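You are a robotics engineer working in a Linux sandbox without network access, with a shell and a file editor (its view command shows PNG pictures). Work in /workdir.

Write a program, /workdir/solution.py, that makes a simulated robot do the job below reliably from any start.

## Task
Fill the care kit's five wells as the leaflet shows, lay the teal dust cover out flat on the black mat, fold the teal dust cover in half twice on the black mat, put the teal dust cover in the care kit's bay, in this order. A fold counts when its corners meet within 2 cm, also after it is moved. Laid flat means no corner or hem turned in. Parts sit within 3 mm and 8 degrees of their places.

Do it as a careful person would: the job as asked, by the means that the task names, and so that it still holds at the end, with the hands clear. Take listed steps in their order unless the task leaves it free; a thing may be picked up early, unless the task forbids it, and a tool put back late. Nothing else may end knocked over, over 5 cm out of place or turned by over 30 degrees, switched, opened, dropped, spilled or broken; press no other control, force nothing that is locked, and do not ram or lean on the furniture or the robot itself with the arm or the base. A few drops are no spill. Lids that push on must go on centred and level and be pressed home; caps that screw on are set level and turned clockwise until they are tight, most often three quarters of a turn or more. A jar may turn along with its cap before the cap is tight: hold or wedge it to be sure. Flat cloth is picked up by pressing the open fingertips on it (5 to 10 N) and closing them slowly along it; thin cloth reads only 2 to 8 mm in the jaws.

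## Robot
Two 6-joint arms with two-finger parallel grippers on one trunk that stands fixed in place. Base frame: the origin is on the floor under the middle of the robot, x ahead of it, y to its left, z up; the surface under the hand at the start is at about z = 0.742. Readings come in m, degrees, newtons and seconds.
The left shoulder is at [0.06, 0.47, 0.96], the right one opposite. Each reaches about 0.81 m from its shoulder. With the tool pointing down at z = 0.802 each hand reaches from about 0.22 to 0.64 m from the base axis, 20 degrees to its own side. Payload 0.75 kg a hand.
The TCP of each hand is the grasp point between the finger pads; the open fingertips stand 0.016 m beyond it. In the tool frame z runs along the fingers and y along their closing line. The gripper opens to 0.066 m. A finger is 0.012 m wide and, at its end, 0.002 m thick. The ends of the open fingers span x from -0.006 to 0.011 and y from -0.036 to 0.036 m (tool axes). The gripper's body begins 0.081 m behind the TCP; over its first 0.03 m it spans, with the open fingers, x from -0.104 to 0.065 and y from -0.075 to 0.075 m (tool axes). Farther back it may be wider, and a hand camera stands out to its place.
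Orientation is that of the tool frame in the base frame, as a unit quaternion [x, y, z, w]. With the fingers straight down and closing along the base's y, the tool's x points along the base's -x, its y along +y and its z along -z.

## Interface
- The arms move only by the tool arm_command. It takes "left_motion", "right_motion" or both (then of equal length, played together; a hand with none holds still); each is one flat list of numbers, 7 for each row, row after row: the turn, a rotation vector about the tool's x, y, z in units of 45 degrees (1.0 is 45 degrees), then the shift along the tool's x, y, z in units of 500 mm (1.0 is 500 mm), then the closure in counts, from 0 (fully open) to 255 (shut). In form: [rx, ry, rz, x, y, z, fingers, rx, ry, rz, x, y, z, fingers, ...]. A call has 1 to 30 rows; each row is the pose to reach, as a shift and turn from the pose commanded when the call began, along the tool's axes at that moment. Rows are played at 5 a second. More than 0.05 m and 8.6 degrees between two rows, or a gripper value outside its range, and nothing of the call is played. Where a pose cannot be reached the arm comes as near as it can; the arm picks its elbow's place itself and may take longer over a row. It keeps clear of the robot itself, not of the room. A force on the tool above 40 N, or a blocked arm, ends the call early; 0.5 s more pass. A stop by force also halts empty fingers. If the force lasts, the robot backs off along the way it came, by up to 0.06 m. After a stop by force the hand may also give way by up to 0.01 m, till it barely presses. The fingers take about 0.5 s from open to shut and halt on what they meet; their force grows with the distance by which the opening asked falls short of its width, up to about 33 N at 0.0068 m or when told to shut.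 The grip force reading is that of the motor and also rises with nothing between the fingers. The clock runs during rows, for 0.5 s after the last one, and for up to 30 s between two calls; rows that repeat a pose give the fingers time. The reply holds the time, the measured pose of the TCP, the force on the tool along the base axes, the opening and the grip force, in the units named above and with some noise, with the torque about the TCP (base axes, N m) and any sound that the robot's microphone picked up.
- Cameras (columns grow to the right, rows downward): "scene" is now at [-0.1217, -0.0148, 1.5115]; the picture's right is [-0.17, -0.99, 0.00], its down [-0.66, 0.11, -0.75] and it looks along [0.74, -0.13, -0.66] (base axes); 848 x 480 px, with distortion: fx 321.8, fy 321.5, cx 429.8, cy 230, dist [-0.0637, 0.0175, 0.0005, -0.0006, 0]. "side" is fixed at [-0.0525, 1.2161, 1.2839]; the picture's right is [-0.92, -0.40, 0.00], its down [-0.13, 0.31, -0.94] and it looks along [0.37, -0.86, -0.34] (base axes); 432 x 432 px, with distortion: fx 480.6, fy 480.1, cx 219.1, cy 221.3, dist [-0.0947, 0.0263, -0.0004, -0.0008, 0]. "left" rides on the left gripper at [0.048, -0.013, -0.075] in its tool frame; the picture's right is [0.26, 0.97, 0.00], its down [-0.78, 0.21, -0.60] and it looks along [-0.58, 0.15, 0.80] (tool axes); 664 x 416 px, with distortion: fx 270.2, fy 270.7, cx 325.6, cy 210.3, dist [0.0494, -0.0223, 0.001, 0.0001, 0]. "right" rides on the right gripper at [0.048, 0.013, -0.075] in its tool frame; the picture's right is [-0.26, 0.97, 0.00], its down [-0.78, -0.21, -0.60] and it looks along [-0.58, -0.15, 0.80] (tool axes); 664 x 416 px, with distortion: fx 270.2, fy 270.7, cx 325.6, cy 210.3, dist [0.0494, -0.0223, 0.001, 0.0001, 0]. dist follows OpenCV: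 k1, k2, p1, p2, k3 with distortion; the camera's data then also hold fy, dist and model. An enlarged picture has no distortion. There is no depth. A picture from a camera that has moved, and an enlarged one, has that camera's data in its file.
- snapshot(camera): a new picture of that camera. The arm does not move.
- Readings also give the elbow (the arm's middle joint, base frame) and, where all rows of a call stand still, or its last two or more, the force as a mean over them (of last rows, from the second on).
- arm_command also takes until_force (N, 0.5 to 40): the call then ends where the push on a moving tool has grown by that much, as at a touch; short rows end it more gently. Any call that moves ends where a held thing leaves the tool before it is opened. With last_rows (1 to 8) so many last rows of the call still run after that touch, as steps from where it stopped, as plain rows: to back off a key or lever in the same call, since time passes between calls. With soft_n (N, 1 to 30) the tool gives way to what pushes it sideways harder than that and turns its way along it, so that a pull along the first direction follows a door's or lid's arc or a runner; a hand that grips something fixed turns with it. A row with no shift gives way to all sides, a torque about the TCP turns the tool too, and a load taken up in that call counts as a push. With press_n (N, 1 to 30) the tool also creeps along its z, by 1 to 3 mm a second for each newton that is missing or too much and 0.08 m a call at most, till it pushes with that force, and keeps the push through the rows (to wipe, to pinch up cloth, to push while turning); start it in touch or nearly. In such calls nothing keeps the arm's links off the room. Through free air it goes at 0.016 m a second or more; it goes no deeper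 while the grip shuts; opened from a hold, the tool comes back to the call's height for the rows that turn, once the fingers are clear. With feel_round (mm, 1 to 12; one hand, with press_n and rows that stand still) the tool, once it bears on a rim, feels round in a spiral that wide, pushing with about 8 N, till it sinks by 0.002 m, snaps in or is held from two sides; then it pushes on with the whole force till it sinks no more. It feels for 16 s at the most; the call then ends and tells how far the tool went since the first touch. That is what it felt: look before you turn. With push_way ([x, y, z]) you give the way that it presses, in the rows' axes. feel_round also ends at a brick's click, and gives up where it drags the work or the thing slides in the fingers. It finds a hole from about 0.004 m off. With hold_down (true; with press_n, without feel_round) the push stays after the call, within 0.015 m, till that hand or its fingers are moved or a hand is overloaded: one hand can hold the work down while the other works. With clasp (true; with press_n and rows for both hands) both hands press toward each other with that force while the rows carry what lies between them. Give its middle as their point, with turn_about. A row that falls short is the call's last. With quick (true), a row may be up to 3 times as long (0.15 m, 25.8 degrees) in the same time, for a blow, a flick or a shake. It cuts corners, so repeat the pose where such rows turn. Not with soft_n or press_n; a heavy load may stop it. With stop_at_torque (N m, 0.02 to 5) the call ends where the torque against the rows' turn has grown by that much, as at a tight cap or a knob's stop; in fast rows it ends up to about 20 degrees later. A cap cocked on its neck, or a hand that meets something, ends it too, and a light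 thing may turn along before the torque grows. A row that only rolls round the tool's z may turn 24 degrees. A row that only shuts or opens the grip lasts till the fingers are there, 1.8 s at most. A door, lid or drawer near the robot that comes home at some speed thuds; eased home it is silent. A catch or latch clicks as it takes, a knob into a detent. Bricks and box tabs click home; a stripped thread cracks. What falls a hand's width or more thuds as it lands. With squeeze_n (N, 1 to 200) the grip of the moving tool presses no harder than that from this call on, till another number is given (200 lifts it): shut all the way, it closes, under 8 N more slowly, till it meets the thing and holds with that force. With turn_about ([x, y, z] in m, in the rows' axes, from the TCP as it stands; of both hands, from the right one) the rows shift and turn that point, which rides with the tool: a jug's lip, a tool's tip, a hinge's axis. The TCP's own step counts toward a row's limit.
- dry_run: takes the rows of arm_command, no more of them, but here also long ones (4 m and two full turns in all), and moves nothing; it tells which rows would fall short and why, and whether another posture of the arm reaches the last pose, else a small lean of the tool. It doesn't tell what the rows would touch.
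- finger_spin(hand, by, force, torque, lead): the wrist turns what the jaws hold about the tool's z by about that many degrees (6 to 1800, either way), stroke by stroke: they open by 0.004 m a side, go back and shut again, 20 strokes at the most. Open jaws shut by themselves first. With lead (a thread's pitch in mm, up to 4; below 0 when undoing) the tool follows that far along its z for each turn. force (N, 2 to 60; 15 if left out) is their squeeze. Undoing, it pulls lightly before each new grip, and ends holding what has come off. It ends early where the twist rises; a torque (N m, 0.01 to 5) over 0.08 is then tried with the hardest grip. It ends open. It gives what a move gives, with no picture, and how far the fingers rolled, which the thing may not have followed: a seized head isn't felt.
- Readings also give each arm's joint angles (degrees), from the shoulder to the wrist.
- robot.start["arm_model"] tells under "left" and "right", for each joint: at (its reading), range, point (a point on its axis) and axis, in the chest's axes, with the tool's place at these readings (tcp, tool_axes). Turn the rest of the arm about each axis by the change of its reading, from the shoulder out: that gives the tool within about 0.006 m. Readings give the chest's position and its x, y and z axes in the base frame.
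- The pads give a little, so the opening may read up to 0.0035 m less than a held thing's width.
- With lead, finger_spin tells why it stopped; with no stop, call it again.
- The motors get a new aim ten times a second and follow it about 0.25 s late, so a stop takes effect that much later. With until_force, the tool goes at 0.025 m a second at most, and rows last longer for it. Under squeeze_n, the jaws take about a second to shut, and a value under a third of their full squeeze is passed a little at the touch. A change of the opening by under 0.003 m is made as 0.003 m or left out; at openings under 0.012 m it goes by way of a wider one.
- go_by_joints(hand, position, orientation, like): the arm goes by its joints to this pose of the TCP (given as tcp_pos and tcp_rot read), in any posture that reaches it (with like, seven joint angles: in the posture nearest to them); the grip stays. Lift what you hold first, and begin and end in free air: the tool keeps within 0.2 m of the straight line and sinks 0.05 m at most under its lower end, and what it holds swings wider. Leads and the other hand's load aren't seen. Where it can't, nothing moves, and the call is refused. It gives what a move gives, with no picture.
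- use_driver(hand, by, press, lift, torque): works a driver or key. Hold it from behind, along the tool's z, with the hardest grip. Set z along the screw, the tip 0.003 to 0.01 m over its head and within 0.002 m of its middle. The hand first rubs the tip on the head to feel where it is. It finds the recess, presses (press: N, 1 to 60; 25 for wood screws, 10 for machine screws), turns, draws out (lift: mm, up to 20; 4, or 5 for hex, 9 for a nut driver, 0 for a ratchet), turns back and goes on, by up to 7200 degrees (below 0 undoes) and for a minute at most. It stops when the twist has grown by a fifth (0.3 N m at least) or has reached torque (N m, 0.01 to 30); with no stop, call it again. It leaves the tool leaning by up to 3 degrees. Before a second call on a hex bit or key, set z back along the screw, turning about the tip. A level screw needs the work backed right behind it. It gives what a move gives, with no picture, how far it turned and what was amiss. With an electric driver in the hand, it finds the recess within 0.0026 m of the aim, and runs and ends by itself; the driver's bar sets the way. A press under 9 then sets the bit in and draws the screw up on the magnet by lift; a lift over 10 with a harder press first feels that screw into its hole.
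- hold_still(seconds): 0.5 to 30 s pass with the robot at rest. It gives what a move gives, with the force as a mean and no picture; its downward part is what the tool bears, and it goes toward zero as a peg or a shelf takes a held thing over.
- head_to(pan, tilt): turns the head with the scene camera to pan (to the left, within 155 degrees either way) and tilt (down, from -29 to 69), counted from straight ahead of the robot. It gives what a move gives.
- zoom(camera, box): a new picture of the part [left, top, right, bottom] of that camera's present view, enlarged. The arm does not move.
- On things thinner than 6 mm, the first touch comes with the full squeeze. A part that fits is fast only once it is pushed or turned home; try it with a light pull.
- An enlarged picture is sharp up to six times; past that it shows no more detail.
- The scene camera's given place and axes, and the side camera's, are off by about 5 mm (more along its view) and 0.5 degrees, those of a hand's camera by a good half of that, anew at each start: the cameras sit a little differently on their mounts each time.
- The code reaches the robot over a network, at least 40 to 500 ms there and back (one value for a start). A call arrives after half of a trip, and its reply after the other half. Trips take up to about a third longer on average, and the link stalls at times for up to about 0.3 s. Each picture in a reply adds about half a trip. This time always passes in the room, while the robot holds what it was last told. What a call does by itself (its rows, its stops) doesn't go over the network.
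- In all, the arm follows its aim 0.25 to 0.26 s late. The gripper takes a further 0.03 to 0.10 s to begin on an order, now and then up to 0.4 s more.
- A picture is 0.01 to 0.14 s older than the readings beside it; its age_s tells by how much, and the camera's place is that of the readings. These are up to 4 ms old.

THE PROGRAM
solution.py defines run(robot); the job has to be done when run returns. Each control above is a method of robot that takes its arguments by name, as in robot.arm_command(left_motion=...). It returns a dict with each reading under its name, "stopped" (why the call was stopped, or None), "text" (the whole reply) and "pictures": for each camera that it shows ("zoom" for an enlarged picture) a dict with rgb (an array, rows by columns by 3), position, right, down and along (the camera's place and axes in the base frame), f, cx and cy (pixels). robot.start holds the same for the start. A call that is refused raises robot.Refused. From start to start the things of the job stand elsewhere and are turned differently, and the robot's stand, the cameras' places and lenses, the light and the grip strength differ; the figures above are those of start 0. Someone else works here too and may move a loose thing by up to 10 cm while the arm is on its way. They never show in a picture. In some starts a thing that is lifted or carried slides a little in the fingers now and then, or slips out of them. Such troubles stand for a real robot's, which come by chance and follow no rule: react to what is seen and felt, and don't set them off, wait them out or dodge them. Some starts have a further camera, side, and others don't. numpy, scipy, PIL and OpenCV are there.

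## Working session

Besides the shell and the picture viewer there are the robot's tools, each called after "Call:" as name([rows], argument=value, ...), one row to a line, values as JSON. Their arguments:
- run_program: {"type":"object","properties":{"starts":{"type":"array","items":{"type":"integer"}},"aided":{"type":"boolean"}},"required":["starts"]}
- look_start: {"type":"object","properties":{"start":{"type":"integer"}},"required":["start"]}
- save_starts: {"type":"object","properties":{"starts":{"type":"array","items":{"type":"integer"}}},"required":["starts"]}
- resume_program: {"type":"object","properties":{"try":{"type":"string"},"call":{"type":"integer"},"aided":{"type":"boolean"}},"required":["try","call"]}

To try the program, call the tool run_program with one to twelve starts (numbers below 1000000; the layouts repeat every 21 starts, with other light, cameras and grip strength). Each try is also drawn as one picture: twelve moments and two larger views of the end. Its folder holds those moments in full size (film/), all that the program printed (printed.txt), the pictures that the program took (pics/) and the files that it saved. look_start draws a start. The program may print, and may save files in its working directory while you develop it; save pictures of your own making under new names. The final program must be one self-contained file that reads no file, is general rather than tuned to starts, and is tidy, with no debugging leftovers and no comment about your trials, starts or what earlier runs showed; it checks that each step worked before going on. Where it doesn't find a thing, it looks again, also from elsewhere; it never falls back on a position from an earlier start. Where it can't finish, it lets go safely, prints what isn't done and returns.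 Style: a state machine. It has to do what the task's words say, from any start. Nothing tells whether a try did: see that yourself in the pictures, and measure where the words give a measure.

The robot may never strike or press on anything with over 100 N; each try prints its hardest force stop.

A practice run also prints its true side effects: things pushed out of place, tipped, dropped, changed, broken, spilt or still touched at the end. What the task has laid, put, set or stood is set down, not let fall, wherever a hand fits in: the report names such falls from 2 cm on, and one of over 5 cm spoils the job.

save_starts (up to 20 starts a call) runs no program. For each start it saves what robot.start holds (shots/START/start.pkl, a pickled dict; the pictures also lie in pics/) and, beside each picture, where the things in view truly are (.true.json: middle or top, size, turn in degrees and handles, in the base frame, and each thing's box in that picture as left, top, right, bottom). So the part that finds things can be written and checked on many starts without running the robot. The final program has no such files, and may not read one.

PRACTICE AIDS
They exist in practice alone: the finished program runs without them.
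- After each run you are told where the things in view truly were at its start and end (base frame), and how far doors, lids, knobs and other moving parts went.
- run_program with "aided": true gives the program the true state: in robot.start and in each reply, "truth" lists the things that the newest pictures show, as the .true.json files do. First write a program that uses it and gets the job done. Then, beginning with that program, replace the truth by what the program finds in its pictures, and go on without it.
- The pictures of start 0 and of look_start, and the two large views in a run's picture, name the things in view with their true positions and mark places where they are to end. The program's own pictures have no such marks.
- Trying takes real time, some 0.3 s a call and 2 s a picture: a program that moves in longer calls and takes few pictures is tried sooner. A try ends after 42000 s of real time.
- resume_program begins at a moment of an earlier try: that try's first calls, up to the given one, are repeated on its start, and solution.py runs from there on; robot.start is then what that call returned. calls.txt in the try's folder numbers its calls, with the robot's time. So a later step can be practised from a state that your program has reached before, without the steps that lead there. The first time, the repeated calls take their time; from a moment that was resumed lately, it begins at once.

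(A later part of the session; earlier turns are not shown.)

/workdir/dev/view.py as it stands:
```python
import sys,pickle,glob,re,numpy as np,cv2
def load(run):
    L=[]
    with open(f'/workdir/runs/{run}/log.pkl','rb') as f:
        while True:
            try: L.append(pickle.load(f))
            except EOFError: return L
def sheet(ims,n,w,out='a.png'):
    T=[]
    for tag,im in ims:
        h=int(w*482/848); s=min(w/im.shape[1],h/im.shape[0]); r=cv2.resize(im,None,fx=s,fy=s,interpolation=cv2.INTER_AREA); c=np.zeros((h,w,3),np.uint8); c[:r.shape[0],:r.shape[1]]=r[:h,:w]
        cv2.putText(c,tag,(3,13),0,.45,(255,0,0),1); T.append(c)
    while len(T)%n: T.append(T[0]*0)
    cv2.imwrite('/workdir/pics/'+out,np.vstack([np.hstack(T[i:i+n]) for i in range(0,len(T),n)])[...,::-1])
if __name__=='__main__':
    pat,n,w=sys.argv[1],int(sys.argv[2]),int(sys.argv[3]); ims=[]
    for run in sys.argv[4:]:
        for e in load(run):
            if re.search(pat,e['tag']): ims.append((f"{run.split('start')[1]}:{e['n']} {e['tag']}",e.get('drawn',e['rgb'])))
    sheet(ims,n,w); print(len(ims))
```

```bash
cd /workdir/dev; python3 view.py '^eye$|^under$|^shut$' 6 320 086_start10 086_start12 086_start13 086_start2 086_start3 086_start4 086_start6 086_start16; sed -n '1,12p' old_p8_X.txt; sed -n '/def take_best/,/def put_down/p' old_p8_X.txt; diff old_p7_X.txt p7_pinch.py
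```

```text
26

# ---------------------------------------------------------------- the job

ROLL, DIP, HEIGHT = 45, 48, 0.03
STRIP_TURN = 12.0  # the strip lies so far off the x axis that only its near corners overhang the table
OVERHANG = 0.027
# Laying the strip: how far the crease has still to go, and its height.
DRAPE = ((0.2, 0.16), (0.19, 0.143), (0.16, 0.127), (0.115, 0.105), (0.065, 0.072), (0.024, 0.034), (0.007, 0.013), (0.0, 0.007))
# Turning the strip's near half over: way along the strip, height, and share of the half turn.
RAISING = ((0.01, 0.035, 0.03), (0.015, 0.11, 0.2), (0.002, 0.245, 0.36))
LANDING = ((-0.174, 0.17, 0.55), (-0.124, 0.125, 0.68), (-0.074, 0.078, 0.81), (-0.039, 0.042, 0.92), (-0.018, 0.019, 1.0),
           (0.0, 0.009, 1.0))
    def take_best(self, options):
        """Pinches in the best of these ways that keeps the hands apart; returns the pinches, or None after a miss."""
        choices = sorted(itertools.product(*options.values()), key=lambda plans: sum(plan.cost for plan in plans))
        for plans in choices:
            if len(plans) == 1 or between_hands(plans[0].pose(), plans[1].pose(), plans[0].opening) > 0.02:
                pinches = dict(zip(options, plans))
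                return pinches if self.take(pinches) else None
        raise Trouble("the hands cannot pinch the dust cover where it lies")

    def smooth(self):
        """Presses down the corners, which curl where they were pinched."""
        corners = self.cloth.hem_corners()
        spots = corners + 0.013 * (unit(np.roll(corners, 1, 0) - corners) + unit(np.roll(corners, -1, 0) - corners)) / math.sqrt(2)
        dab(self.rig, {"left": spots[1], "right": spots[2]}, self.blocks)
        dab(self.rig, {"left": spots[0], "right": spots[3]})
        hook("stage", self, "smoothed")
        return "fold_once"

    def fold_once(self):
        """Both hands pinch up the line midway between the long hems, and lay the hanging halves down as one strip.

        The strip runs away from the robot, with its hems toward the hand that is to turn its near corners over.
        """
        rig, cloth = self.rig, self.cloth
        self.turner = "left" if self.mat.centre[1] > 0 else "right"
        side, box, corners, options = SIDE[self.turner], cloth.box(), cloth.corners(), {}
        across, along = unit(box[1] - box[0]), unit(box[0] - box[3])
        for name, ends in zip(HANDS, (corners[:2], corners[:1:-1])):
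            out = SIDE[name] * along
            hems = [cloth.edge(end - 0.06 * out, sign * across) for end, sign in zip(ends, (-1, 1))]
            bias, inset = (0.001, 0.026) if name == self.turner else (0.0, 0.014)
            middle = cloth.edge(np.mean(hems, 0) + 0.06 * out + bias * across, out)
            plans = pinch_options(rig[name], middle - inset * out, heading(across), 0.052, (1, 1), 0, self.blocks)
            options[name] = [plan for plan in plans if wrap(plan.azimuth) * side > 0]
        pinches = self.take_best(options)
        if pinches is None:
            return "inspect"
        hook("stage", self, "ridge")
        crease = pinches[self.turner].point - pinches[OTHER[self.turner]].point
        self.along = way(side * STRIP_TURN)
        self.out = side * normal_of(self.along)
        start, turn = (rig["left"].tip + rig["right"].tip)[:2] / 2, side * STRIP_TURN - heading(crease)
        goal = [self.mat.centre[0] - TABLE_EDGE - OVERHANG, 0.152 * side] - 0.143 * self.out + (0.016 + length(crease) / 2) * self.along
        carry(rig, held_path(rig, pinches, [(start, 0.1, 0)]), 0.1)
        hook("half", self)
        for plan in pinches.values():
            plan.tilt = 0
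        carry(rig, held_path(rig, pinches, [(start, 0.18, 0), ((start + goal) / 2 + 0.09 * self.out, 0.18, turn / 2),
                                            (goal + 0.2 * self.out, 0.175, turn)]), 0.11)
        rig.wait(0.6)
        hook("stage", self, "hanging")
        carry(rig, held_path(rig, pinches, [(goal + left * self.out, rise, turn) for left, rise in DRAPE]), 0.08)
        hook("stage", self, "strip")
        let_go(rig, {self.turner: -self.out}, 0.04)
        return "take_corner"

    def see_corner(self, near, along, tag):
        """The strip's outer corner near this point, at the end that faces this way."""
        view = [near + ahead * along + aside * self.out for ahead in (-0.12, 0.06) for aside in (-0.19, 0.06)]
        camera = self.rig.enlarge(at(view, MAT_Z))
        cloth = find_cloth(camera, MAT_Z + 0.003)
        if cloth is None:
            raise Trouble("the dust cover is not in sight")
        corner = cloth.outer_corner(near, along, self.out)
        hook("corner", self, camera, tag, near, corner)
        return corner

    def take_corner(self):
        """One hand keeps its pinch on the crease; the other slips a finger under the two overhanging corners and grips them."""
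        rig, name, side, opening = self.rig, self.turner, SIDE[self.turner], 0.05
        holder, aside = rig[OTHER[name]], np.array([0.0, 0.055 * side])
        corner = self.see_corner(holder.tip[:2] - 0.016 * self.along + 0.145 * self.out, -self.along, "near")
        grip = corner + 0.026 * self.along - 0.027 * self.out
        under = np.array([self.mat.centre[0] - TABLE_EDGE - 0.023, grip[1]])
        carry(rig, {holder.name: [tip_pose(holder.tip, rot(at(self.along, 0.0) * side * math.radians(16)) @ holder.pose[1])]})
        travel(rig, {name: flat_pose(at(under + aside, MAT_Z + 0.03), flat_axes(side, -110, 50), opening)}, self.blocks, opening)
        hook("eye", self, name, "eye")
        for direction in range(-106, -130, -4):
            axes, low = flat_axes(side, direction, 50), MAT_Z - 0.015
            way_in = rig.trace({name: [flat_pose(at(spot, z), axes, opening) for spot, z in (
                (under + aside, MAT_Z + 0.02), (under + aside, low), (under, low), ((under + grip) / 2, MAT_Z - 0.004),
                (grip, MAT_Z + 0.002))]}, 0.05, 36)
            if rig.allows(name, way_in[name]):
                break
        hook("note", "direction", direction)
        if not rig.follow(way_in):
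            raise Trouble(f"the hand was stopped at the table's edge: {rig.stopped}")
        hook("eye", self, name, "under")
        rig.move({name: [flat_pose(at(grip, MAT_Z + 0.004), axes, 0.0)]}, 0.03, opening=0.0)
        rig.jaws([name], 0.0)
        hook("eye", self, name, "shut")
        if not holds(rig[name]):
            raise Slip("the fingers missed the dust cover's corners")
        return "fold_twice"

    def fold_twice(self):
        """Both hands turn the strip's near half over like a page, and set its corners on the far ones."""
        rig, name, side, along, out = self.rig, self.turner, SIDE[self.turner], self.along, self.out
        turner, holder = rig[name], rig[OTHER[name]]
        start, azimuth, direction = holder.tip[:2], azimuth_of(holder.pose[1]), side * heading(turner.pose[1][:, 2])
        apart = (turner.tip[:2] - start) @ out

        def turn_page(steps, speed):
            paths = {holder.name: [], name: []}
            for spot, rise, share in steps:
                lean = rot(at(along, 0.0) * side * math.radians(np.interp(share, [0, 0.5, 1], [16, 35, 12])))
                tip = at(spot, MAT_Z + rise + np.interp(share, [0.7, 1], [0, 0.013]))
                paths[holder.name].append(leaned(holder, tip, lean @ attitude(azimuth - side * min(108, 135 * share)), 0.585))
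                axes = flat_axes(side, direction + (-62 - direction) * share, 50 - 5 * share, 180 * share)
                paths[name].append(leaned(turner, at(spot + (apart + 0.004 * share) * out, MAT_Z + rise), axes, 0.585))
            carry(rig, paths, speed)

        turn_page([(start + ahead * along - 0.09 * rise * out, rise, share) for ahead, rise, share in RAISING], 0.1)
        self.tail = self.see_corner(start + 0.285 * along + 0.145 * out, along, "tail")
        goal = self.tail - 0.018 * along - (0.017 + apart) * out
        hook("both", self, name, "top")
        turn_page([(goal + ahead * along, rise, share) for ahead, rise, share in LANDING[:4]], 0.085)
        hook("both", self, name, "hover")
        turn_page([(goal + ahead * along, rise, share) for ahead, rise, share in LANDING[4:]], 0.085)
        hook("both", self, name, "landed")
        tip, axes = turner.tip, turner.pose[1]
        back = -at(unit(axes[:2, 2]), 0.0)
        rig.move({name: [flat_pose(tip, axes, 0.016)]}, 0.02, opening=0.016)
        rig.move({name: [flat_pose(tip + 0.035 * back, axes, 0.016), flat_pose(tip + 0.05 * back + 0.05 * UP, axes, 0.016)]}, 0.05)
        rig.move({name: [tip_pose(tip + 0.08 * back + 0.14 * UP, flat_axes(side, -70, 65, 110))]})
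        let_go(rig, {holder.name: -out}, 0.04)
        return "stow"

    def stow(self):
        """The right hand takes the packet by its spine and trails it low over the case's rim, so that the corners stay stacked."""
        rig, cloth, opening = self.rig, self.see_folded(PACKET, "packet"), 0.035
        hook("stack", self, "mat")
        self.see_kit()
        middle, out, sides = cloth.rectangle()
        out = -out * np.sign(out[0])
        near = middle + out * (sides[1] / 2 - 0.04)
        near = np.mean([cloth.edge(near + side * sides[0] / 2, side) for side in (normal_of(out), -normal_of(out))], 0)
        spot = cloth.edge(near + 0.03 * out, out)
        jaw_way = max(heading(out) % 360, rig["right"].bearing(spot) + 127)
        plans = pinch_options(rig["right"], spot - way(jaw_way) * (opening / 2 - 0.008), jaw_way, opening, (4, 0), -1, self.blocks)
        pinches = self.take_best({"right": (plan for plan in plans if wrap(plan.azimuth) < 0)})
        if pinches is None:
            return "stow"
        hook("stage", self, "scooped")
        spot, turn, (x, y) = pinches["right"].shut() + 0.04 * out, 270 - jaw_way, self.kit.bay - [0.025, 0]
        steps = [(spot, 0.03, 0)]
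        for share in (0.25, 0.5, 0.75, 1.0):
            spot = spot + 0.035 * way(heading(out) + (270 - heading(out) % 360) * (1.1 * share + 0.2))
            steps.append((spot, 0.03 + 0.04 * share, turn * share))
        steps += [([x, y + aside], rise, turn) for aside, rise in
                  ((0.17, 0.07), (-0.03, 0.07), (-0.07, 0.048), (-0.088, 0.025), (-0.092, 0.008))]
        carry(rig, held_path(rig, pinches, steps), 0.09)
        hook("stage", self, "laid")
        let_go(rig, {"right": np.zeros(2)}, 0.025)
        self.park()
        hook("bay", self)
        hook("stack", self, "bay")
        return None

    def recover(self):
        """After a slip: sets down what a hand still holds, and looks afresh."""
        held = [name for name in HANDS if holds(self.rig[name])]
        if len(held) == 1:
            self.holder = held[0]
            let_go(self.rig, {OTHER[held[0]]: np.zeros(2)})
            self.park([OTHER[held[0]]])
            return "trail"
        self.put_down(HANDS)
        return "inspect"
6a7,9
> DECK = Block((0.0, 0.0), 0.895, half=(0.157, 0.8))  # the robot's own
> # Turning cloth over: share of the way, and of the greatest height.
> ARC = ((0.06, 0.38), (0.2, 0.8), (0.5, 1.0), (0.72, 0.8), (0.87, 0.42), (0.955, 0.16), (1.0, 0.0))
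119,132d121
< def dab(rig, spots, blocks=None, layers=1):
<     """Presses cloth flat at these spots with shut fingers; without blocks, the hands go straight there."""
<     def poses(rise):
<         return {name: upright(rig[name], at(spot, MAT_Z + rise), rig[name].bearing(spot)) for name, spot in spots.items()}
< 
<     above = {name: [pose] for name, pose in poses(0.04).items()}
<     if blocks is None:
<         rig.move(above, opening=0.0)
<     else:
<         travel(rig, poses(0.04), blocks, 0.0)
<     touch_down(rig, poses(0.001 + layers * LAYER), 5.0)
<     rig.move(above, 0.08)
< 
< 
179,191d167
< def held_path(rig, pinches, steps):
<     """Poses that carry what these pinches hold, taut and as one piece, through steps of (place, rise, turn)."""
<     poses = {name: plan.pose(0.0, 0.0) for name, plan in pinches.items()}
<     tips = {name: pos + axes @ TIP for name, (pos, axes) in poses.items()}
<     middle, paths = np.mean(list(tips.values()), 0), {}
<     for name, (_, axes) in poses.items():
<         offset = tips[name] - middle + 0.0013 * unit(tips[name] - middle)
<         turns = [rot(UP * math.radians(turn)) for *_, turn in steps]
<         paths[name] = [leaned(rig[name], at(place, middle[2] + rise) + turn @ offset, turn @ axes, 0.585)
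<                        for (place, rise, _), turn in zip(steps, turns)]
<     return paths
< 
< 
207,211d182
< 
< 
< def flat_pose(tip, axes, opening):
<     """The pose that puts the end of the lower finger at tip."""
<     return tip_pose(tip + axes[:, 1] * np.sign(axes[2, 1]) * opening / 2, axes)
```

View /workdir/pics/a.png

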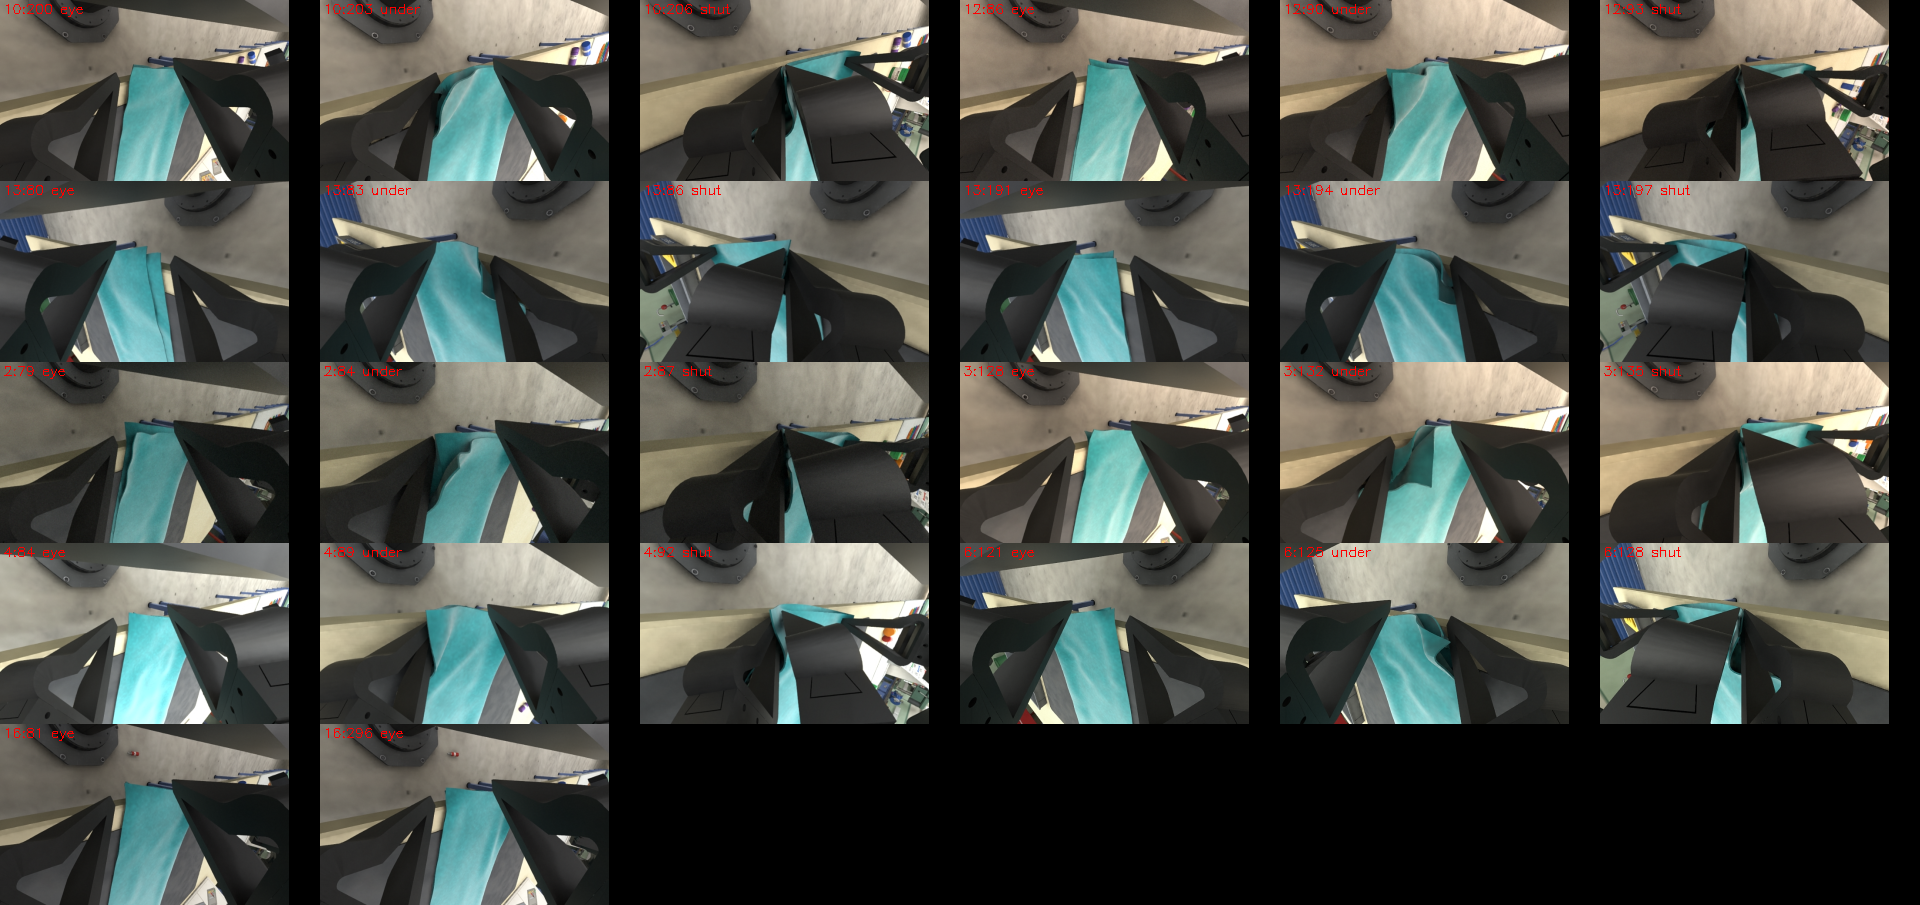

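```bash
cd /workdir/runs; for d in 081_start11 082_start1 082_start13 083_start10 083_start4 086_start10 086_start12 086_start13 086_start4; do echo "--- $d"; sed -n '/STATE stow/,$p' $d/out.txt | grep -E 'PINCH|lift off|rect|^G (scooped|laid|bay)|^F (scooped|laid)|stopped|SLIP' | head -9 | cut -c1-230; done; grep -n -A3 -B8 'table.s edge' 086_start16/out.txt | cut -c1-260 | head -40; cat ../dev/exp41.py | cut -c1-260
```

```text
--- 081_start11
   rect (array([ 0.5014, -0.0949]), array([-0.958 ,  0.2866]), array([0.1668, 0.2362]))
  PINCH right cost 3.32 [ 0.397  -0.0641] w 0.034 az 268 tilt -10 (0, 4) 1
  lift off [ 0.5 -0.2 -1. ] n94 t191.9 r tip [ 0.4065 -0.0646  0.7829]  F [ 0.1  0.3 -9.4] w 0.0031 bank 6.86 tilt 9.83
G scooped   n94 t192 top 0.801 rel [[-1, 5, 11], [4, 2, 7], [-4, -10, 5], [1, 2, 5]] max 16 plan 15 sides [ 7 15 13  7] w [40.3, 3.1]
G laid      n100 t204 top 0.775 rel [[-3, -6, 13], [-6, 9, 8], [9, -2, 7], [-1, 0, 7]] max 19 plan 19 sides [16 19 10  9] w [40.3, 2.9]
G bay       n104 t210 top 0.775 rel [[-3, -6, 13], [-6, 9, 8], [9, -2, 7], [-1, 0, 7]] max 19 plan 19 sides [16 19 10  9] w [40.3, 25.1]
--- 082_start1
   rect (array([0.461 , 0.0793]), array([0.9741, 0.2262]), array([0.1807, 0.2257]))
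  PINCH right cost 3.14 [0.3642 0.0594] w 0.035 az 283 tilt -10 (0, 4) 1
  lift off [ 1.2  0.5 -0.3] n106 t237.2 r tip [0.3746 0.0621 0.7836]  F [-2.4 -3.1 -8.3] w 0.0082 bank 6.75 tilt 9.91
G scooped   n106 t237 top 0.800 rel [[-9, -13, 5], [5, -13, 14], [8, 11, 1], [-3, 16, 13]] max 31 plan 30 sides [17 27 17 31] w [16.3, 8.2]
G laid      n112 t249 top 0.773 rel [[12, -12, 7], [15, -2, 15], [-12, 10, 7], [-15, 2, 17]] max 33 plan 33 sides [13 31 13 32] w [16.3, 8.2]
G bay       n116 t255 top 0.767 rel [[12, -11, 7], [15, -2, 15], [-12, 10, 7], [-15, 2, 17]] max 32 plan 32 sides [12 31 13 32] w [16.3, 25.2]
--- 082_start13
   rect (array([0.4702, 0.0958]), array([0.9842, 0.1769]), array([0.1901, 0.2257]))
  PINCH right cost 3.71 [0.3715 0.0776] w 0.035 az 280 tilt -20 (0, 4) 1
  lift off [1.  0.  0.2] n94 t232.0 r tip [0.3819 0.0792 0.7849]  F [-1.4 -3.3 -8.3] w 0.0031 bank 6.93 tilt 19.50
G scooped   n94 t232 top 0.811 rel [[3, -14, 6], [-7, -17, 5], [-2, 21, 2], [4, 11, 1]] max 38 plan 38 sides [10 38 12 26] w [16.1, 3.1]
G laid      n100 t243 top 0.782 rel [[14, -3, 7], [14, -15, 7], [-17, 9, 5], [-12, 9, 3]] max 39 plan 39 sides [12 39  5 29] w [16.1, 3.1]
G bay       n104 t249 top 0.767 rel [[14, -3, 7], [14, -15, 7], [-17, 8, 5], [-12, 9, 3]] max 39 plan 39 sides [12 39  5 29] w [16.1, 25.0]
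--- 083_start10
   rect (array([ 0.4754, -0.0904]), array([-0.9684,  0.2495]), array([0.1778, 0.2314]))
  PINCH right cost 3.16 [ 0.3752 -0.0605] w 0.035 az 270 tilt 0 (0, 4) 1
  lift off [ 0.6 -0.8 -1.2] n125 t317.2 r tip [ 0.3853 -0.0612  0.7819]  F [-0.1 -0.4 -9.7] w 0.0044 bank 6.65 tilt -0.05
G scooped   n125 t317 top 0.807 rel [[-50, 65, 3], [26, -11, 19], [2, -37, 6], [23, -16, 7]] max 115 plan 114 sides [109  38  30 109] w [40.5, 4.4]
F scooped  [[28, 5, 19], [-63, -52, 3], [26, 11, 7], [10, 36, 6]] w [40.5, 4.4]
G laid      n127 t328 top 0.779 rel [[-54, -61, 5], [7, 26, 16], [37, 9, 8], [9, 26, 10]] max 116 plan 116 sides [107  35  33 108] w [40.5, 4.4]
F laid     [[26, 7, 16], [-61, -54, 5], [26, 9, 10], [9, 37, 8]] w [40.5, 4.4]
G bay       n131 t334 top 0.777 rel [[-55, -60, 5], [8, 26, 16], [37, 9, 8], [9, 26, 10]] max 115 plan 115 sides [107  35  33 107] w [40.5, 25.5]
--- 083_start4
   rect (array([ 0.4603, -0.1069]), array([-0.9882,  0.1529]), array([0.188 , 0.2369]))
  PINCH right cost 3.32 [ 0.3619 -0.0883] w 0.035 az 270 tilt -10 (0, 4) 1
  lift off [ 1.  -0.8 -0.8] n136 t342.4 r tip [ 0.3724 -0.0892  0.783 ]  F [-3.  -3.7 -9.7] w 0.0041 bank 6.84 tilt 9.80
G scooped   n136 t342 top 0.799 rel [[6, 1, 23], [15, 22, 2], [-4, 0, 5], [-17, -25, 1]] max 57 plan 57 sides [31 29 28 41] w [40.2, 4.1]
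F scooped  [[6, -3, 23], [10, -25, 2], [-4, 0, 5], [-12, 27, 1]] w [40.2, 4.1]
G laid      n138 t353 top 0.773 rel [[5, 3, 24], [-25, 8, 6], [-4, -3, 8], [24, -8, 4]] max 51 plan 51 sides [35 23 29 29] w [40.2, 4.1]
F laid     [[2, 5, 24], [8, -25, 6], [-2, -4, 8], [-8, 24, 4]] w [40.2, 4.1]
G bay       n142 t360 top 0.765 rel [[6, 3, 23], [-25, 8, 6], [-4, -2, 8], [24, -8, 4]] max 52 plan 52 sides [36 23 29 28] w [40.2, 25.1]
--- 086_start10
   rect (array([ 0.446 , -0.1017]), array([-0.9696,  0.2447]), array([0.162 , 0.2318]))
  PINCH right cost 3.16 [ 0.3439 -0.0742] w 0.035 az 272 tilt 0 (0, 4) 1
  lift off [ 1.2 -0.7 -0.8] n232 t596.5 r tip [ 0.3544 -0.0745  0.7822]  F [-2.6 -2.  -9.4] w 0.002 bank 6.21 tilt 0.07
G scooped   n232 t596 top 0.797 rel [[1, -5, 7], [-12, 2, 16], [7, 7, 2], [3, -4, 6]] max 24 plan 20 sides [17 24 11  2] w [40.1, 2.0]
F scooped  [[-12, 1, 16], [2, 4, 7], [4, 3, 6], [6, -8, 2]] w [40.1, 2.0]
G laid      n234 t607 top 0.792 rel [[15, 22, 38], [60, -46, 26], [-50, 11, 14], [-26, 13, 37]] max 124 plan 124 sides [ 82 124  33  42] w [40.1, 2.0]
F laid     [[-46, 61, 26], [22, 15, 38], [13, -26, 37], [11, -50, 14]] w [40.1, 2.0]
G bay       n238 t613 top 0.791 rel [[16, 21, 38], [60, -45, 26], [-51, 11, 13], [-27, 12, 36]] max 125 plan 124 sides [ 80 125  33  44] w [40.1, 25.2]
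--- 086_start12
   rect (array([ 0.4462, -0.0968]), array([-0.9515,  0.3077]), array([0.1619, 0.2287]))
  PINCH right cost 3.32 [ 0.3484 -0.0614] w 0.035 az 273 tilt -10 (0, 4) 1
  lift off [ 0.9 -1.3 -0.7] n119 t301.2 r tip [ 0.3587 -0.0623  0.7832]  F [ 4.   6.4 -7.4] w 0.0018 bank 6.78 tilt 9.67
G scooped   n119 t301 top 0.793 rel [[-6, -8, 14], [-4, -2, 4], [12, 11, 5], [-2, -2, 1]] max 28 plan 26 sides [12 21 20 15] w [39.6, 1.8]
F scooped  [[-4, 9, 14], [-4, 3, 4], [10, -13, 5], [-2, 2, 1]] w [39.6, 1.8]
G laid      n121 t312 top 0.789 rel [[1, -18, 3], [5, 6, 16], [9, 6, 27], [-15, 5, 13]] max 35 plan 28 sides [28 12 28 30] w [39.6, 1.9]
F laid     [[-18, 1, 3], [6, 5, 16], [6, 9, 27], [5, -15, 13]] w [39.6, 1.9]
G bay       n125 t318 top 0.789 rel [[1, -18, 3], [4, 6, 16], [9, 6, 27], [-15, 5, 14]] max 35 plan 28 sides [27 12 27 30] w [39.6, 24.9]
--- 086_start13
   rect (array([0.454, 0.083]), array([0.9586, 0.2847]), array([0.1591, 0.234 ]))
  PINCH right cost 2.98 [0.3512 0.0535] w 0.035 az 287 tilt -10 (0, 4) 1
  lift off [ 0.6 -0.7 -0.5] n223 t513.0 r tip [0.3609 0.0554 0.7833]  F [-2.  -2.3 -8.2] w 0.0021 bank 6.50 tilt 9.67
G scooped   n223 t513 top 0.795 rel [[-19, 5, 7], [0, -4, 11], [12, -5, 8], [7, 4, 1]] max 32 plan 32 sides [21 12 12 27] w [15.6, 2.1]
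F scooped  [[-18, 8, 7], [-1, -3, 11], [11, -7, 8], [8, 2, 1]] w [15.6, 2.1]
G laid      n225 t522 top 0.771 rel [[-26, -32, 3], [10, 9, 26], [11, 12, 25], [5, 12, 18]] max 62 plan 57 sides [59  3  9 56] w [15.6, 2.1]
F laid     [[-32, 26, 3], [9, -10, 26], [12, -11, 25], [12, -5, 18]] w [15.6, 2.1]
G bay       n229 t528 top 0.771 rel [[-26, -32, 3], [10, 8, 26], [11, 12, 25], [5, 12, 17]] max 62 plan 57 sides [59  4 10 56] w [15.6, 25.0]
--- 086_start4
62-== STATE take_corner 75 t 197
63-  corner near -guess [-3. -1.]
64-F near     [[4, -6, -12], [6, -2, -11], [441, -1, 9], [439, -6, 6]] w [2.4, 40.2]
65-F eye      [[-4, -23, -12], [-2, -20, -11], [432, -16, 9], [431, -22, 6]] w [2.4, 49.1]
66-   [reply] 82 right hand would fall short row 4, 5, 6, 7, 8, 9, 10 (row 4: the arm would meet the robot's body; short by 0.012 m and 0.0 degrees; another posture of the arm reaches the last pose)
67-   [reply] 83 right hand would fall short row 5, 6, 7, 8, 9, 10 (row 5: the arm would meet the robot's body; short by 0.009 m and 0.0 degrees; another posture of the arm reaches the last pose)
68-   direction -114
69-   [stopped] 85 stopped in row 7 (right hand): the force on the tool passed its limit at 62 N (the readings are from after the stop); the commanded pose is now the measured one
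70:TROUBLE the hand was stopped at the table's edge: stopped in row 7 (right hand): the force on the tool passed its limit at 62 N (the readings are from after the stop); the commanded pose is now the measured one
71-== END recover 85 207.9
72-CYCLE 60 50 0.022
73-== STATE inspect 88 t 212
--
268-== STATE take_corner 290 t 737
269-  corner near -guess [ 3. -2.]
270-F near     [[3, -3, -8], [8, -8, -18], [434, -13, 1], [434, -14, 2]] w [2.4, 40.0]
271-F eye      [[3, -22, -9], [8, -26, -19], [434, -31, 1], [433, -32, 2]] w [2.4, 48.9]
272-   [reply] 297 right hand would fall short row 3, 4, 5, 6, 7, 8, 9, 10, 11 (row 3: the arm would meet the robot's body; short by 0.005 m and 0.0 degrees; another posture of the arm reaches the last pose)
273-   [reply] 298 right hand would fall short row 4, 5, 6, 7, 8, 9, 10 (row 4: the arm would meet the robot's body; short by 0.005 m and 0.0 degrees; another posture of the arm reaches the last pose)
274-   direction -114
275-   [stopped] 300 stopped in row 11 (right hand): the force on the tool passed its limit at 40 N (the readings are from after the stop); the commanded pose is now the measured one
276:TROUBLE the hand was stopped at the table's edge: stopped in row 11 (right hand): the force on the tool passed its limit at 40 N (the readings are from after the stop); the commanded pose is now the measured one
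277-== END recover 300 748.9
def spread_gap(job):
    C=own(job.rig.robot); return length(C[:,None,:2]-C[None,:,:2]).max()
def run(robot):
    global JOB,ROLL,DIP,HEIGHT
    spy,job,rig=quick_setup(robot); JOB=job; PICS.clear()
    V=((45,50,.03),(60,50,.022),(30,50,.035)); k=variant('r86')
    job.blocks=dev_blocks(job); clear_items(job); limit=spy.t+560
    while spy.t<limit:
        ROLL,DIP,HEIGHT=V[k%3]; k+=1; print('CYCLE',ROLL,DIP,HEIGHT)
        if drive(job,'inspect',limit+100,('smooth',))!='smooth': return
        if drive(job,'smooth',limit+200,('stow','recover','inspect'))=='stow':
            job.park(); job.see_cloth('packet'); hook('stack',job,'mat')
            if spread_gap(job)<.022: return drive(job,'stow',limit+300,('recover','inspect'))
        else:
            try: job.put_down(HANDS)
            except Trouble as e: print('TROUBLE',e); return
```

```bash
cd /workdir/dev; cat p4_plan.py; cat p6_cloth.py; sed -n '1,75p' p1_base.py
```

```text
# ---------------------------------------------------------------- keeping clear of things

def box_points(low, high, step=0.025):
    """Points on the faces of a box."""
    axes = [np.linspace(a, b, max(2, round((b - a) / step) + 1)) for a, b in zip(low, high)]
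    points = np.stack(np.meshgrid(*axes), -1).reshape(-1, 3)
    return points[(np.isclose(points, low) | np.isclose(points, high)).any(1)]


HAND_BOXES = np.array([[[-0.104, -0.075, -0.13], [0.065, 0.075, -0.081]],  # gripper body
                       [[0.034, -0.028, -0.09], [0.063, 0.028, -0.06]],  # hand camera
                       [[-0.04, -0.04, -0.24], [0.04, 0.04, -0.13]]])  # wrist
BODY_POINTS = np.vstack([box_points(*box) for box in HAND_BOXES])


def finger_points(opening):
    depth = np.array([0.0, 0.008, 0.018, 0.03, 0.045, 0.06, 0.08])
    return np.vstack([np.c_[TIP[0] + sx * (0.006 + 0.2 * depth),
                            sy * (opening / 2 + outer * (0.003 + 0.4 * depth)), TIP[2] - depth]
                      for sx in (-1, 0, 1) for sy in (-1, 1) for outer in (0, 1)])


class Block:
    """Something that stands on the table: a rounded rectangle in plan, up to a height."""

    def __init__(self, centre, top, radius=0.0, half=(0.0, 0.0), turn=0.0):
        self.centre, self.top, self.radius, self.half = np.array(centre[:2], float), top, radius, np.array(half, float)
        self.axes = np.array([way(turn), way(turn + 90)])

    def aside(self, xy):
        """Distance in plan."""
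        return length(np.maximum(abs((xy[..., :2] - self.centre) @ self.axes.T) - self.half, 0)) - self.radius

    def gap(self, points):
        aside, above = self.aside(points), points[..., 2] - self.top
        return np.hypot(np.maximum(aside, 0), np.maximum(above, 0)) + np.minimum(np.maximum(aside, above), 0)


class Heap(Block):
    """Crumpled cloth, within its silhouette."""

    def __init__(self, outline):
        super().__init__(outline.centre, MAT_Z + 0.075)
        self.outline = outline

    def aside(self, xy):
        return np.maximum(-self.outline.inside(xy), length(xy[..., :2] - self.centre) - 0.25)


def least_gap(blocks, points):
    return min((float(block.gap(points).min()) for block in blocks), default=1.0)


def hand_gap(pose, opening, blocks):
    """The least distance from the hand to the blocks, and from all of it but the fingers to the mat."""
    body = pose[0] + BODY_POINTS @ pose[1].T
    fingers = pose[0] + finger_points(opening) @ pose[1].T
    return min(body[:, 2].min() - MAT_Z, least_gap(blocks, np.vstack([body, fingers])))


def forearm_gap(arm, q, blocks):
    points = arm.true_chain(q)[2]
    line = np.linspace(points[2], points[4], 8)
    return min(line[:, 2].min() - MAT_Z, least_gap(blocks, line)) - 0.045


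def between_hands(first, second, opening=0.03):
    """The least distance between two hands."""
    if length(first[0] - second[0]) > 0.55:
        return 0.1
    gaps = []
    for one, two in ((first, second), (second, first)):
        local = (one[0] + np.vstack([BODY_POINTS, finger_points(opening)]) @ one[1].T - two[0]) @ two[1]
        for low, high in HAND_BOXES:
            gaps.append(length(np.maximum(np.maximum(low - local, local - high), 0)).min())
    return min(min(gaps), length(first[0] - second[0]) - opening - 0.02)


def leaned(arm, tip, axes, stretch=0.575):
    """The pose with the fingers' ends at tip, its axes swung away from the shoulder just enough to reach there."""
    pivot = at(-normal_of(way(arm.bearing(tip))), 0.0)
    poses = [tip_pose(tip, rot(pivot * math.radians(swing)) @ axes) for swing in range(0, 112, 2)]
    stretches = np.array([arm.stretch(*pose) for pose in poses])
    return poses[int(np.argmax(stretches <= max(stretch, stretches.min())))]


def lifted(arm, pose, z):
    """The pose, raised to at least this height of the fingers' ends."""
    tip = pose[0] + pose[1] @ TIP
    return leaned(arm, at(tip, z), pose[1], max(0.585, arm.stretch(*pose))) if tip[2] < z else pose


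def route(rig, goals, blocks, floors, load=None):
    """Postures that take hands up, across at the lowest clear one of these heights, and down to their goal poses.

    load holds the points, in the tool's frame, of what a hand carries.
    """
    best = None
    for floor in floors:
        try:
            rise = rig.trace({name: [lifted(rig[name], rig[name].pose, floor)] for name in goals}, 0.2, 38)
            above = {name: rig[name].posture(*lifted(rig[name], goal, floor)) for name, goal in goals.items()}
            if any(q is None for q in above.values()):
                continue
            descent = rig.trace({name: [goal] for name, goal in goals.items()}, 0.18, 38, above)
        except Trouble:
            continue
        rows = 1 + int(max(np.max(abs(above[name] - rise[name][-1]) / np.radians([4.5, 5, 7, 8, 8, 8])) for name in goals))
        across = {name: np.linspace(rise[name][-1], above[name], rows + 1) for name in goals}
        gap = 1.0
        for k in range(rows + 1):
            poses = {name: rig[name].true_chain(across[name][k] if name in goals else rig[name].q)[:2] for name in HANDS}
            gap = min([gap, between_hands(*poses.values())] + [hand_gap(poses[name], 0.05, blocks) for name in goals])
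            for name in goals if load is not None else ():
                points = poses[name][0] + load @ poses[name][1].T
                gap = min(gap, least_gap(blocks, points), points[:, 2].min() - MAT_Z)
        if best is None or gap > best[0]:
            best = gap, {name: rise[name][:-1] + list(across[name]) + descent[name][1:] for name in goals}
        if gap > 0.018:
            break
    if best is None or best[0] < 0.005:
        raise Trouble("there is no clear way for the hand")
    return best[1]


def travel(rig, goals, blocks, opening=None, floor=0.9):
    """Takes empty hands up, across and down to their goal poses."""
    for _ in range(3):
        for name in goals:
            arm = rig[name]
            if arm.adrift:
                tip = at(arm.tip, max(arm.tip[2], floor))
                rig.move({name: [leaned(arm, tip, arm.pose[1])]})
                rig.jump(name, arm.q)
        postures = route(rig, goals, blocks, (floor, floor + 0.07, floor + 0.15))
        if rig.follow(postures, opening):
            return rig.arrive(postures)
    raise Trouble(f"the hand was stopped on its way: {rig.stopped}")

# ---------------------------------------------------------------- seeing the cloth

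CLOTH = np.array([0.30, 0.44])  # along x and y, once it is laid out
STRIP, PACKET = CLOTH / [2, 1], CLOTH / 2
HEM_SPAN, DIAGONAL_SPAN = 0.422, 0.485  # between two pinches, when the cloth is taut
CLOTH_Z = MAT_Z + 0.0012

Tip = collections.namedtuple("Tip", "point inward angle clutter")


def teal(camera):
    """Mask of the cloth's colour."""
    red, green, blue = cv2.split(cv2.GaussianBlur(camera.rgb.astype(np.float32), (0, 0), 0.8))
    cyan = np.minimum(green, blue)
    return (cyan - red > 0.24 * cyan + 4) & (abs(green - blue) < 0.55 * (np.maximum(green, blue) - red))


def dark_lines(camera, mask):
    """The thin shadows that hems and folds throw on the cloth below them, from 0 to 1."""
    value = cv2.GaussianBlur(np.log(camera.rgb[..., 1:].astype(np.float32).mean(2) + 3), (0, 0), 1.0)
    xx, yy, xy = (cv2.Sobel(value, -1, dx, dy, ksize=3) / 4 for dx, dy in ((2, 0), (0, 2), (1, 1)))
    ridge = (xx + yy) / 2 + np.hypot((xx - yy) / 2, xy)
    within = cv2.erode(mask.astype(np.uint8), np.ones((5, 5), np.uint8)) > 0
    grain = max(float(np.median(ridge[within])), 0.002) if within.any() else 1.0
    return cv2.dilate(np.clip(ridge / (3 * grain) - 1, 0, 1) * within, np.ones((3, 3), np.uint8))


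class Outline:
    """The cloth's silhouette and the lines within it, laid onto the mat's plane."""

    def __init__(self, camera, contour, z):
        self.cut_off = bool(((contour < 2) | (contour > camera.size - 3)).any())
        points = camera.ground(ndimage.gaussian_filter1d(contour, 1.0, axis=0, mode="wrap"), z)[:, :2]
        if cv2.contourArea(points.astype(np.float32), True) < 0:
            points = points[::-1]
        closed = np.vstack([points, points[:1]])
        run = np.r_[0, np.cumsum(length(np.diff(closed, axis=0)))]
        marks = np.arange(0, run[-1], 0.001)
        self.points = np.c_[np.interp(marks, run, closed[:, 0]), np.interp(marks, run, closed[:, 1])]
        self.area = cv2.contourArea(points.astype(np.float32))
        self.grid = Grid(points.min(0) - 0.06, points.max(0) + 0.06, 0.001)
        self.mask = self.grid.fill(points)
        self.centre = self.grid.xy[self.mask].mean(0)
        self.depth = self.grid.cell * (ndimage.distance_transform_edt(self.mask) - ndimage.distance_transform_edt(~self.mask))
        seen = cv2.fillPoly(np.zeros(camera.rgb.shape[:2], np.uint8), [contour.astype(np.int32)], 1)
        self.lines = self.grid.view(camera, z, dark_lines(camera, seen))
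        self.tips = self.find_tips()

    def inside(self, xy):
        """How far inside the silhouette these points lie; below zero outside."""
        return self.grid.read(self.depth, xy, -0.06, 1)

    def find_tips(self):
        """The places where the silhouette comes to a point."""
        def opening_angle(reach):
            ahead, behind = (np.roll(self.points, k, 0) - self.points for k in (-reach, reach))
            angle = np.arctan2((normal_of(ahead) * behind).sum(1), (ahead * behind).sum(1)) % (2 * np.pi)
            return np.degrees(angle), unit(unit(ahead) + unit(behind))

        wide, inward = opening_angle(25)
        angle = 0.6 * wide + 0.4 * opening_angle(8)[0]
        tips = []
        for i in np.flatnonzero((angle == ndimage.minimum_filter1d(angle, 51, mode="wrap")) & (angle < 150)):
            near = self.mask & (length(self.grid.xy - self.points[i]) < 0.035)
            tips.append(Tip(self.points[i], inward[i], angle[i], float(self.lines[near].mean()) if near.any() else 1.0))
        return tips

    def hem_between(self, start, end):
        """The likeliest hem from one point to another: the share of it that shows, and its length."""
        along, offsets = np.linspace(start, end, int(length(end - start) / 0.004)), np.arange(-0.06, 0.0601, 0.002)
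        step = length(along[1] - along[0])
        places = along[:, None] + offsets[:, None] * normal_of(unit(end - start))
        shows = np.maximum(self.grid.read(self.lines, places, 0.0, 1), abs(self.inside(places)) < 0.003)
        moves = np.arange(-2, 3)
        detour = 2 * (np.hypot(1, moves * 0.002 / step) - 1)
        cost, origins = abs(offsets) * 1000, []
        for row in shows[1:]:
            options = np.array([np.roll(np.r_[cost, [1e3] * 2], move)[:-2] for move in moves]) + detour[:, None]
            origins.append(moves[options.argmin(0)])
            cost = options.min(0) + 1 - row
        path = [int(np.argmin(cost + abs(offsets) * 1000))]
        for origin in reversed(origins):
            path.append(path[-1] - origin[path[-1]])
        path = np.array(path[::-1])
        rise = np.diff(ndimage.gaussian_filter1d(offsets[path], 2, mode="nearest"))
        return float(shows[np.arange(len(path)), path].mean()), float(np.hypot(step, rise).sum())

    def long_hems(self):
        """Pairs of tips that look like the ends of a long hem, as (doubt, left tip, right tip), best first."""
        found = []
        for one, two in itertools.combinations([tip for tip in self.tips if tip.angle < 135], 2):
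            if CLOTH[1] - 0.09 < length(one.point - two.point) < CLOTH[1] + 0.025:
                share, span = self.hem_between(one.point, two.point)
                ends = sum(2 * tip.clutter + max(0.0, tip.angle - 100) / 100 for tip in (one, two))
                far_side = (one.point[0] + two.point[0]) / 2 > self.centre[0] + 0.02
                doubt = 4 * (1 - share) + 20 * max(0.0, abs(span - CLOTH[1] + 0.005) - 0.01) + ends + 0.3 * far_side
                found.append((doubt, *sorted((one, two), key=lambda tip: -tip.point[1])))
        return sorted(found, key=lambda hem: hem[0])

    def box(self):
        """Corners of the tightest rectangle: near left, far left, far right, near right."""
        corners = cv2.boxPoints(cv2.minAreaRect(self.points.astype(np.float32))).astype(float)
        return corners[[np.argmax(corners @ way(direction)) for direction in (135, 45, -45, -135)]]

    def rectangle(self):
        """Middle of the tightest rectangle, the direction of its long sides, and its width and length."""
        middle, sides, turn = cv2.minAreaRect(self.points.astype(np.float32))
        return np.array(middle), way(turn if sides[0] > sides[1] else turn + 90), np.sort(sides)

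    def edge(self, point, direction):
        """Where the silhouette ends along the direction, near this point."""
        steps = np.arange(-0.05, 0.05, 0.0005)
        within = steps[self.inside(point + steps[:, None] * direction) > 0]
        if not len(within):
            raise Trouble("the dust cover does not lie as it should")
        return point + direction * within.max()

    def corners(self):
        """The silhouette's outermost points toward the corners of its box."""
        box = self.box()
        outward = unit(box - np.roll(box, 1, 0)) + unit(box - np.roll(box, -1, 0))
        return self.points[np.argmax(self.points @ outward.T, 0)]

    def hem_corners(self):
        """The corners as the hems near them point to them; a curled tip does not mislead here."""
        box = self.box()
        ways = np.stack([unit(box - np.roll(box, turn, 0)) for turn in (1, -1)], 1)
        return np.array([sum(out * (self.edge(corner - 0.055 * other, out) @ out) for out, other in (pair, pair[::-1]))
                         for corner, pair in zip(self.corners(), ways)])

    def outer_corner(self, near, along, out):
        """Where the outermost of the stacked hems meet, near this point; along and out are their outward ways."""
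        end = self.edge(near - 0.04 * out, along) @ along
        flank = self.points[(abs(self.points @ along - end + 0.012) < 0.02) & (abs((self.points - near) @ out) < 0.06)]
        if not len(flank):
            raise Trouble("the dust cover does not lie as it should")
        return along * end + out * (flank @ out).max()

    def tip_at(self, point):
        near = self.grid.xy[self.mask & (length(self.grid.xy - point) < 0.035)]
        return Tip(point, unit(near.mean(0) - point), 360 * len(near) * self.grid.cell ** 2 / (math.pi * 0.035 ** 2), 0.0)

    def bite(self, spot, jaw_way, widest):
        """Middle and opening of jaws that close through the spot: astride the cloth, or else across its nearer edge."""
        steps, direction = np.arange(-0.06, 0.0601, 0.001), way(jaw_way)
        lines = spot + steps[:, None, None] * direction + np.array([[-0.006], [0.0], [0.006]]) * normal_of(direction)
        free = (self.inside(lines) < 0).all(1)
        low, high = max(steps[free & (steps < 0)], default=-0.06), min(steps[free & (steps > 0)], default=0.06)
        if high - low < 0.052:
            return spot + direction * (low + high) / 2, min(high - low + 0.018, 0.064)
        edge, sign = (low, 1) if -low < high else (high, -1)
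        return spot + direction * (edge + sign * (widest / 2 - 0.007)), widest


def find_cloth(camera, z=CLOTH_Z):
    mask = cv2.morphologyEx(teal(camera).astype(np.uint8), cv2.MORPH_OPEN, np.ones((2, 2), np.uint8))
    mask = cv2.morphologyEx(mask, cv2.MORPH_CLOSE, np.ones((3, 3), np.uint8))
    contours = [c[:, 0].astype(float) for c in cv2.findContours(mask, cv2.RETR_EXTERNAL, cv2.CHAIN_APPROX_NONE)[0]
                if len(c) > 20]
    contours = [c for c in contours if (camera.ray(c)[:, 2] < -0.2).all() and camera.ground(c, z)[:, 0].min() < 0.8]
    if not contours:
        return None
    outline = Outline(camera, max(contours, key=lambda c: cv2.contourArea(c.astype(np.float32))), z)
    return outline if outline.area > 0.003 else None
"""Packs a care kit with two arms: five containers into their wells, then the dust cover, spread and folded, into the bay."""
import collections
import copy
import itertools
import math

import cv2
import numpy as np
from scipy import ndimage
from scipy.optimize import least_squares, minimize
from scipy.spatial.transform import Rotation

HANDS = ("left", "right")
SIDE = {"left": 1.0, "right": -1.0}
OTHER = {"left": "right", "right": "left"}
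UP = np.array([0.0, 0.0, 1.0])

MAT_Z = 0.742
TABLE_Z = MAT_Z - 0.002
MAT_HALF = np.array([0.2, 0.25])
TABLE_EDGE = 0.23  # from the middle of the mat toward the robot
FULL_OPENING = 0.066
TIP = np.array([0.003, 0.0, 0.016])  # middle of the fingers' ends, in the tool frame
CAMERA_PLACE = np.array([0.048, 0.0, -0.075])


class Trouble(Exception):
    """A step did not work."""


# ---------------------------------------------------------------- geometry

def unit(v):
    v = np.asarray(v, float)
    return v / np.maximum(np.linalg.norm(v, axis=-1, keepdims=True), 1e-12)


def length(v):
    return np.linalg.norm(v, axis=-1)


def rot(vector):
    return cv2.Rodrigues(np.asarray(vector, float))[0]


def rotvec(matrix):
    return Rotation.from_matrix(matrix).as_rotvec()


def cross(a, b):
    return a[..., [1, 2, 0]] * b[..., [2, 0, 1]] - a[..., [2, 0, 1]] * b[..., [1, 2, 0]]


def at(xy, z):
    """Points of the plane, set at height z."""
    xy = np.asarray(xy, float)[..., :2]
    return np.concatenate([xy, np.broadcast_to(np.asarray(z, float)[..., None], xy.shape[:-1] + (1,))], -1)


def heading(v):
    return math.degrees(math.atan2(v[1], v[0]))


def way(degrees):
    return np.array([math.cos(math.radians(degrees)), math.sin(math.radians(degrees))])


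def wrap(degrees, period=360.0):
    return (degrees + period / 2) % period - period / 2


def normal_of(v):
    """The plane vector turned a quarter turn to the left."""
    v = np.asarray(v, float)
    return np.stack([-v[..., 1], v[..., 0]], -1)
```

```bash
cd /workdir
cd dev; cp p8_job.py old_p8_Q.txt; cp p7_stroke.py old_p7s_Q.txt; cp p7_pinch.py old_p7_Q.txt; python3 view.py '^(top|hover|landed)H?$' 6 320 086_start10 086_start12 086_start13 086_start2 086_start3 086_start4
```

```text
42
```

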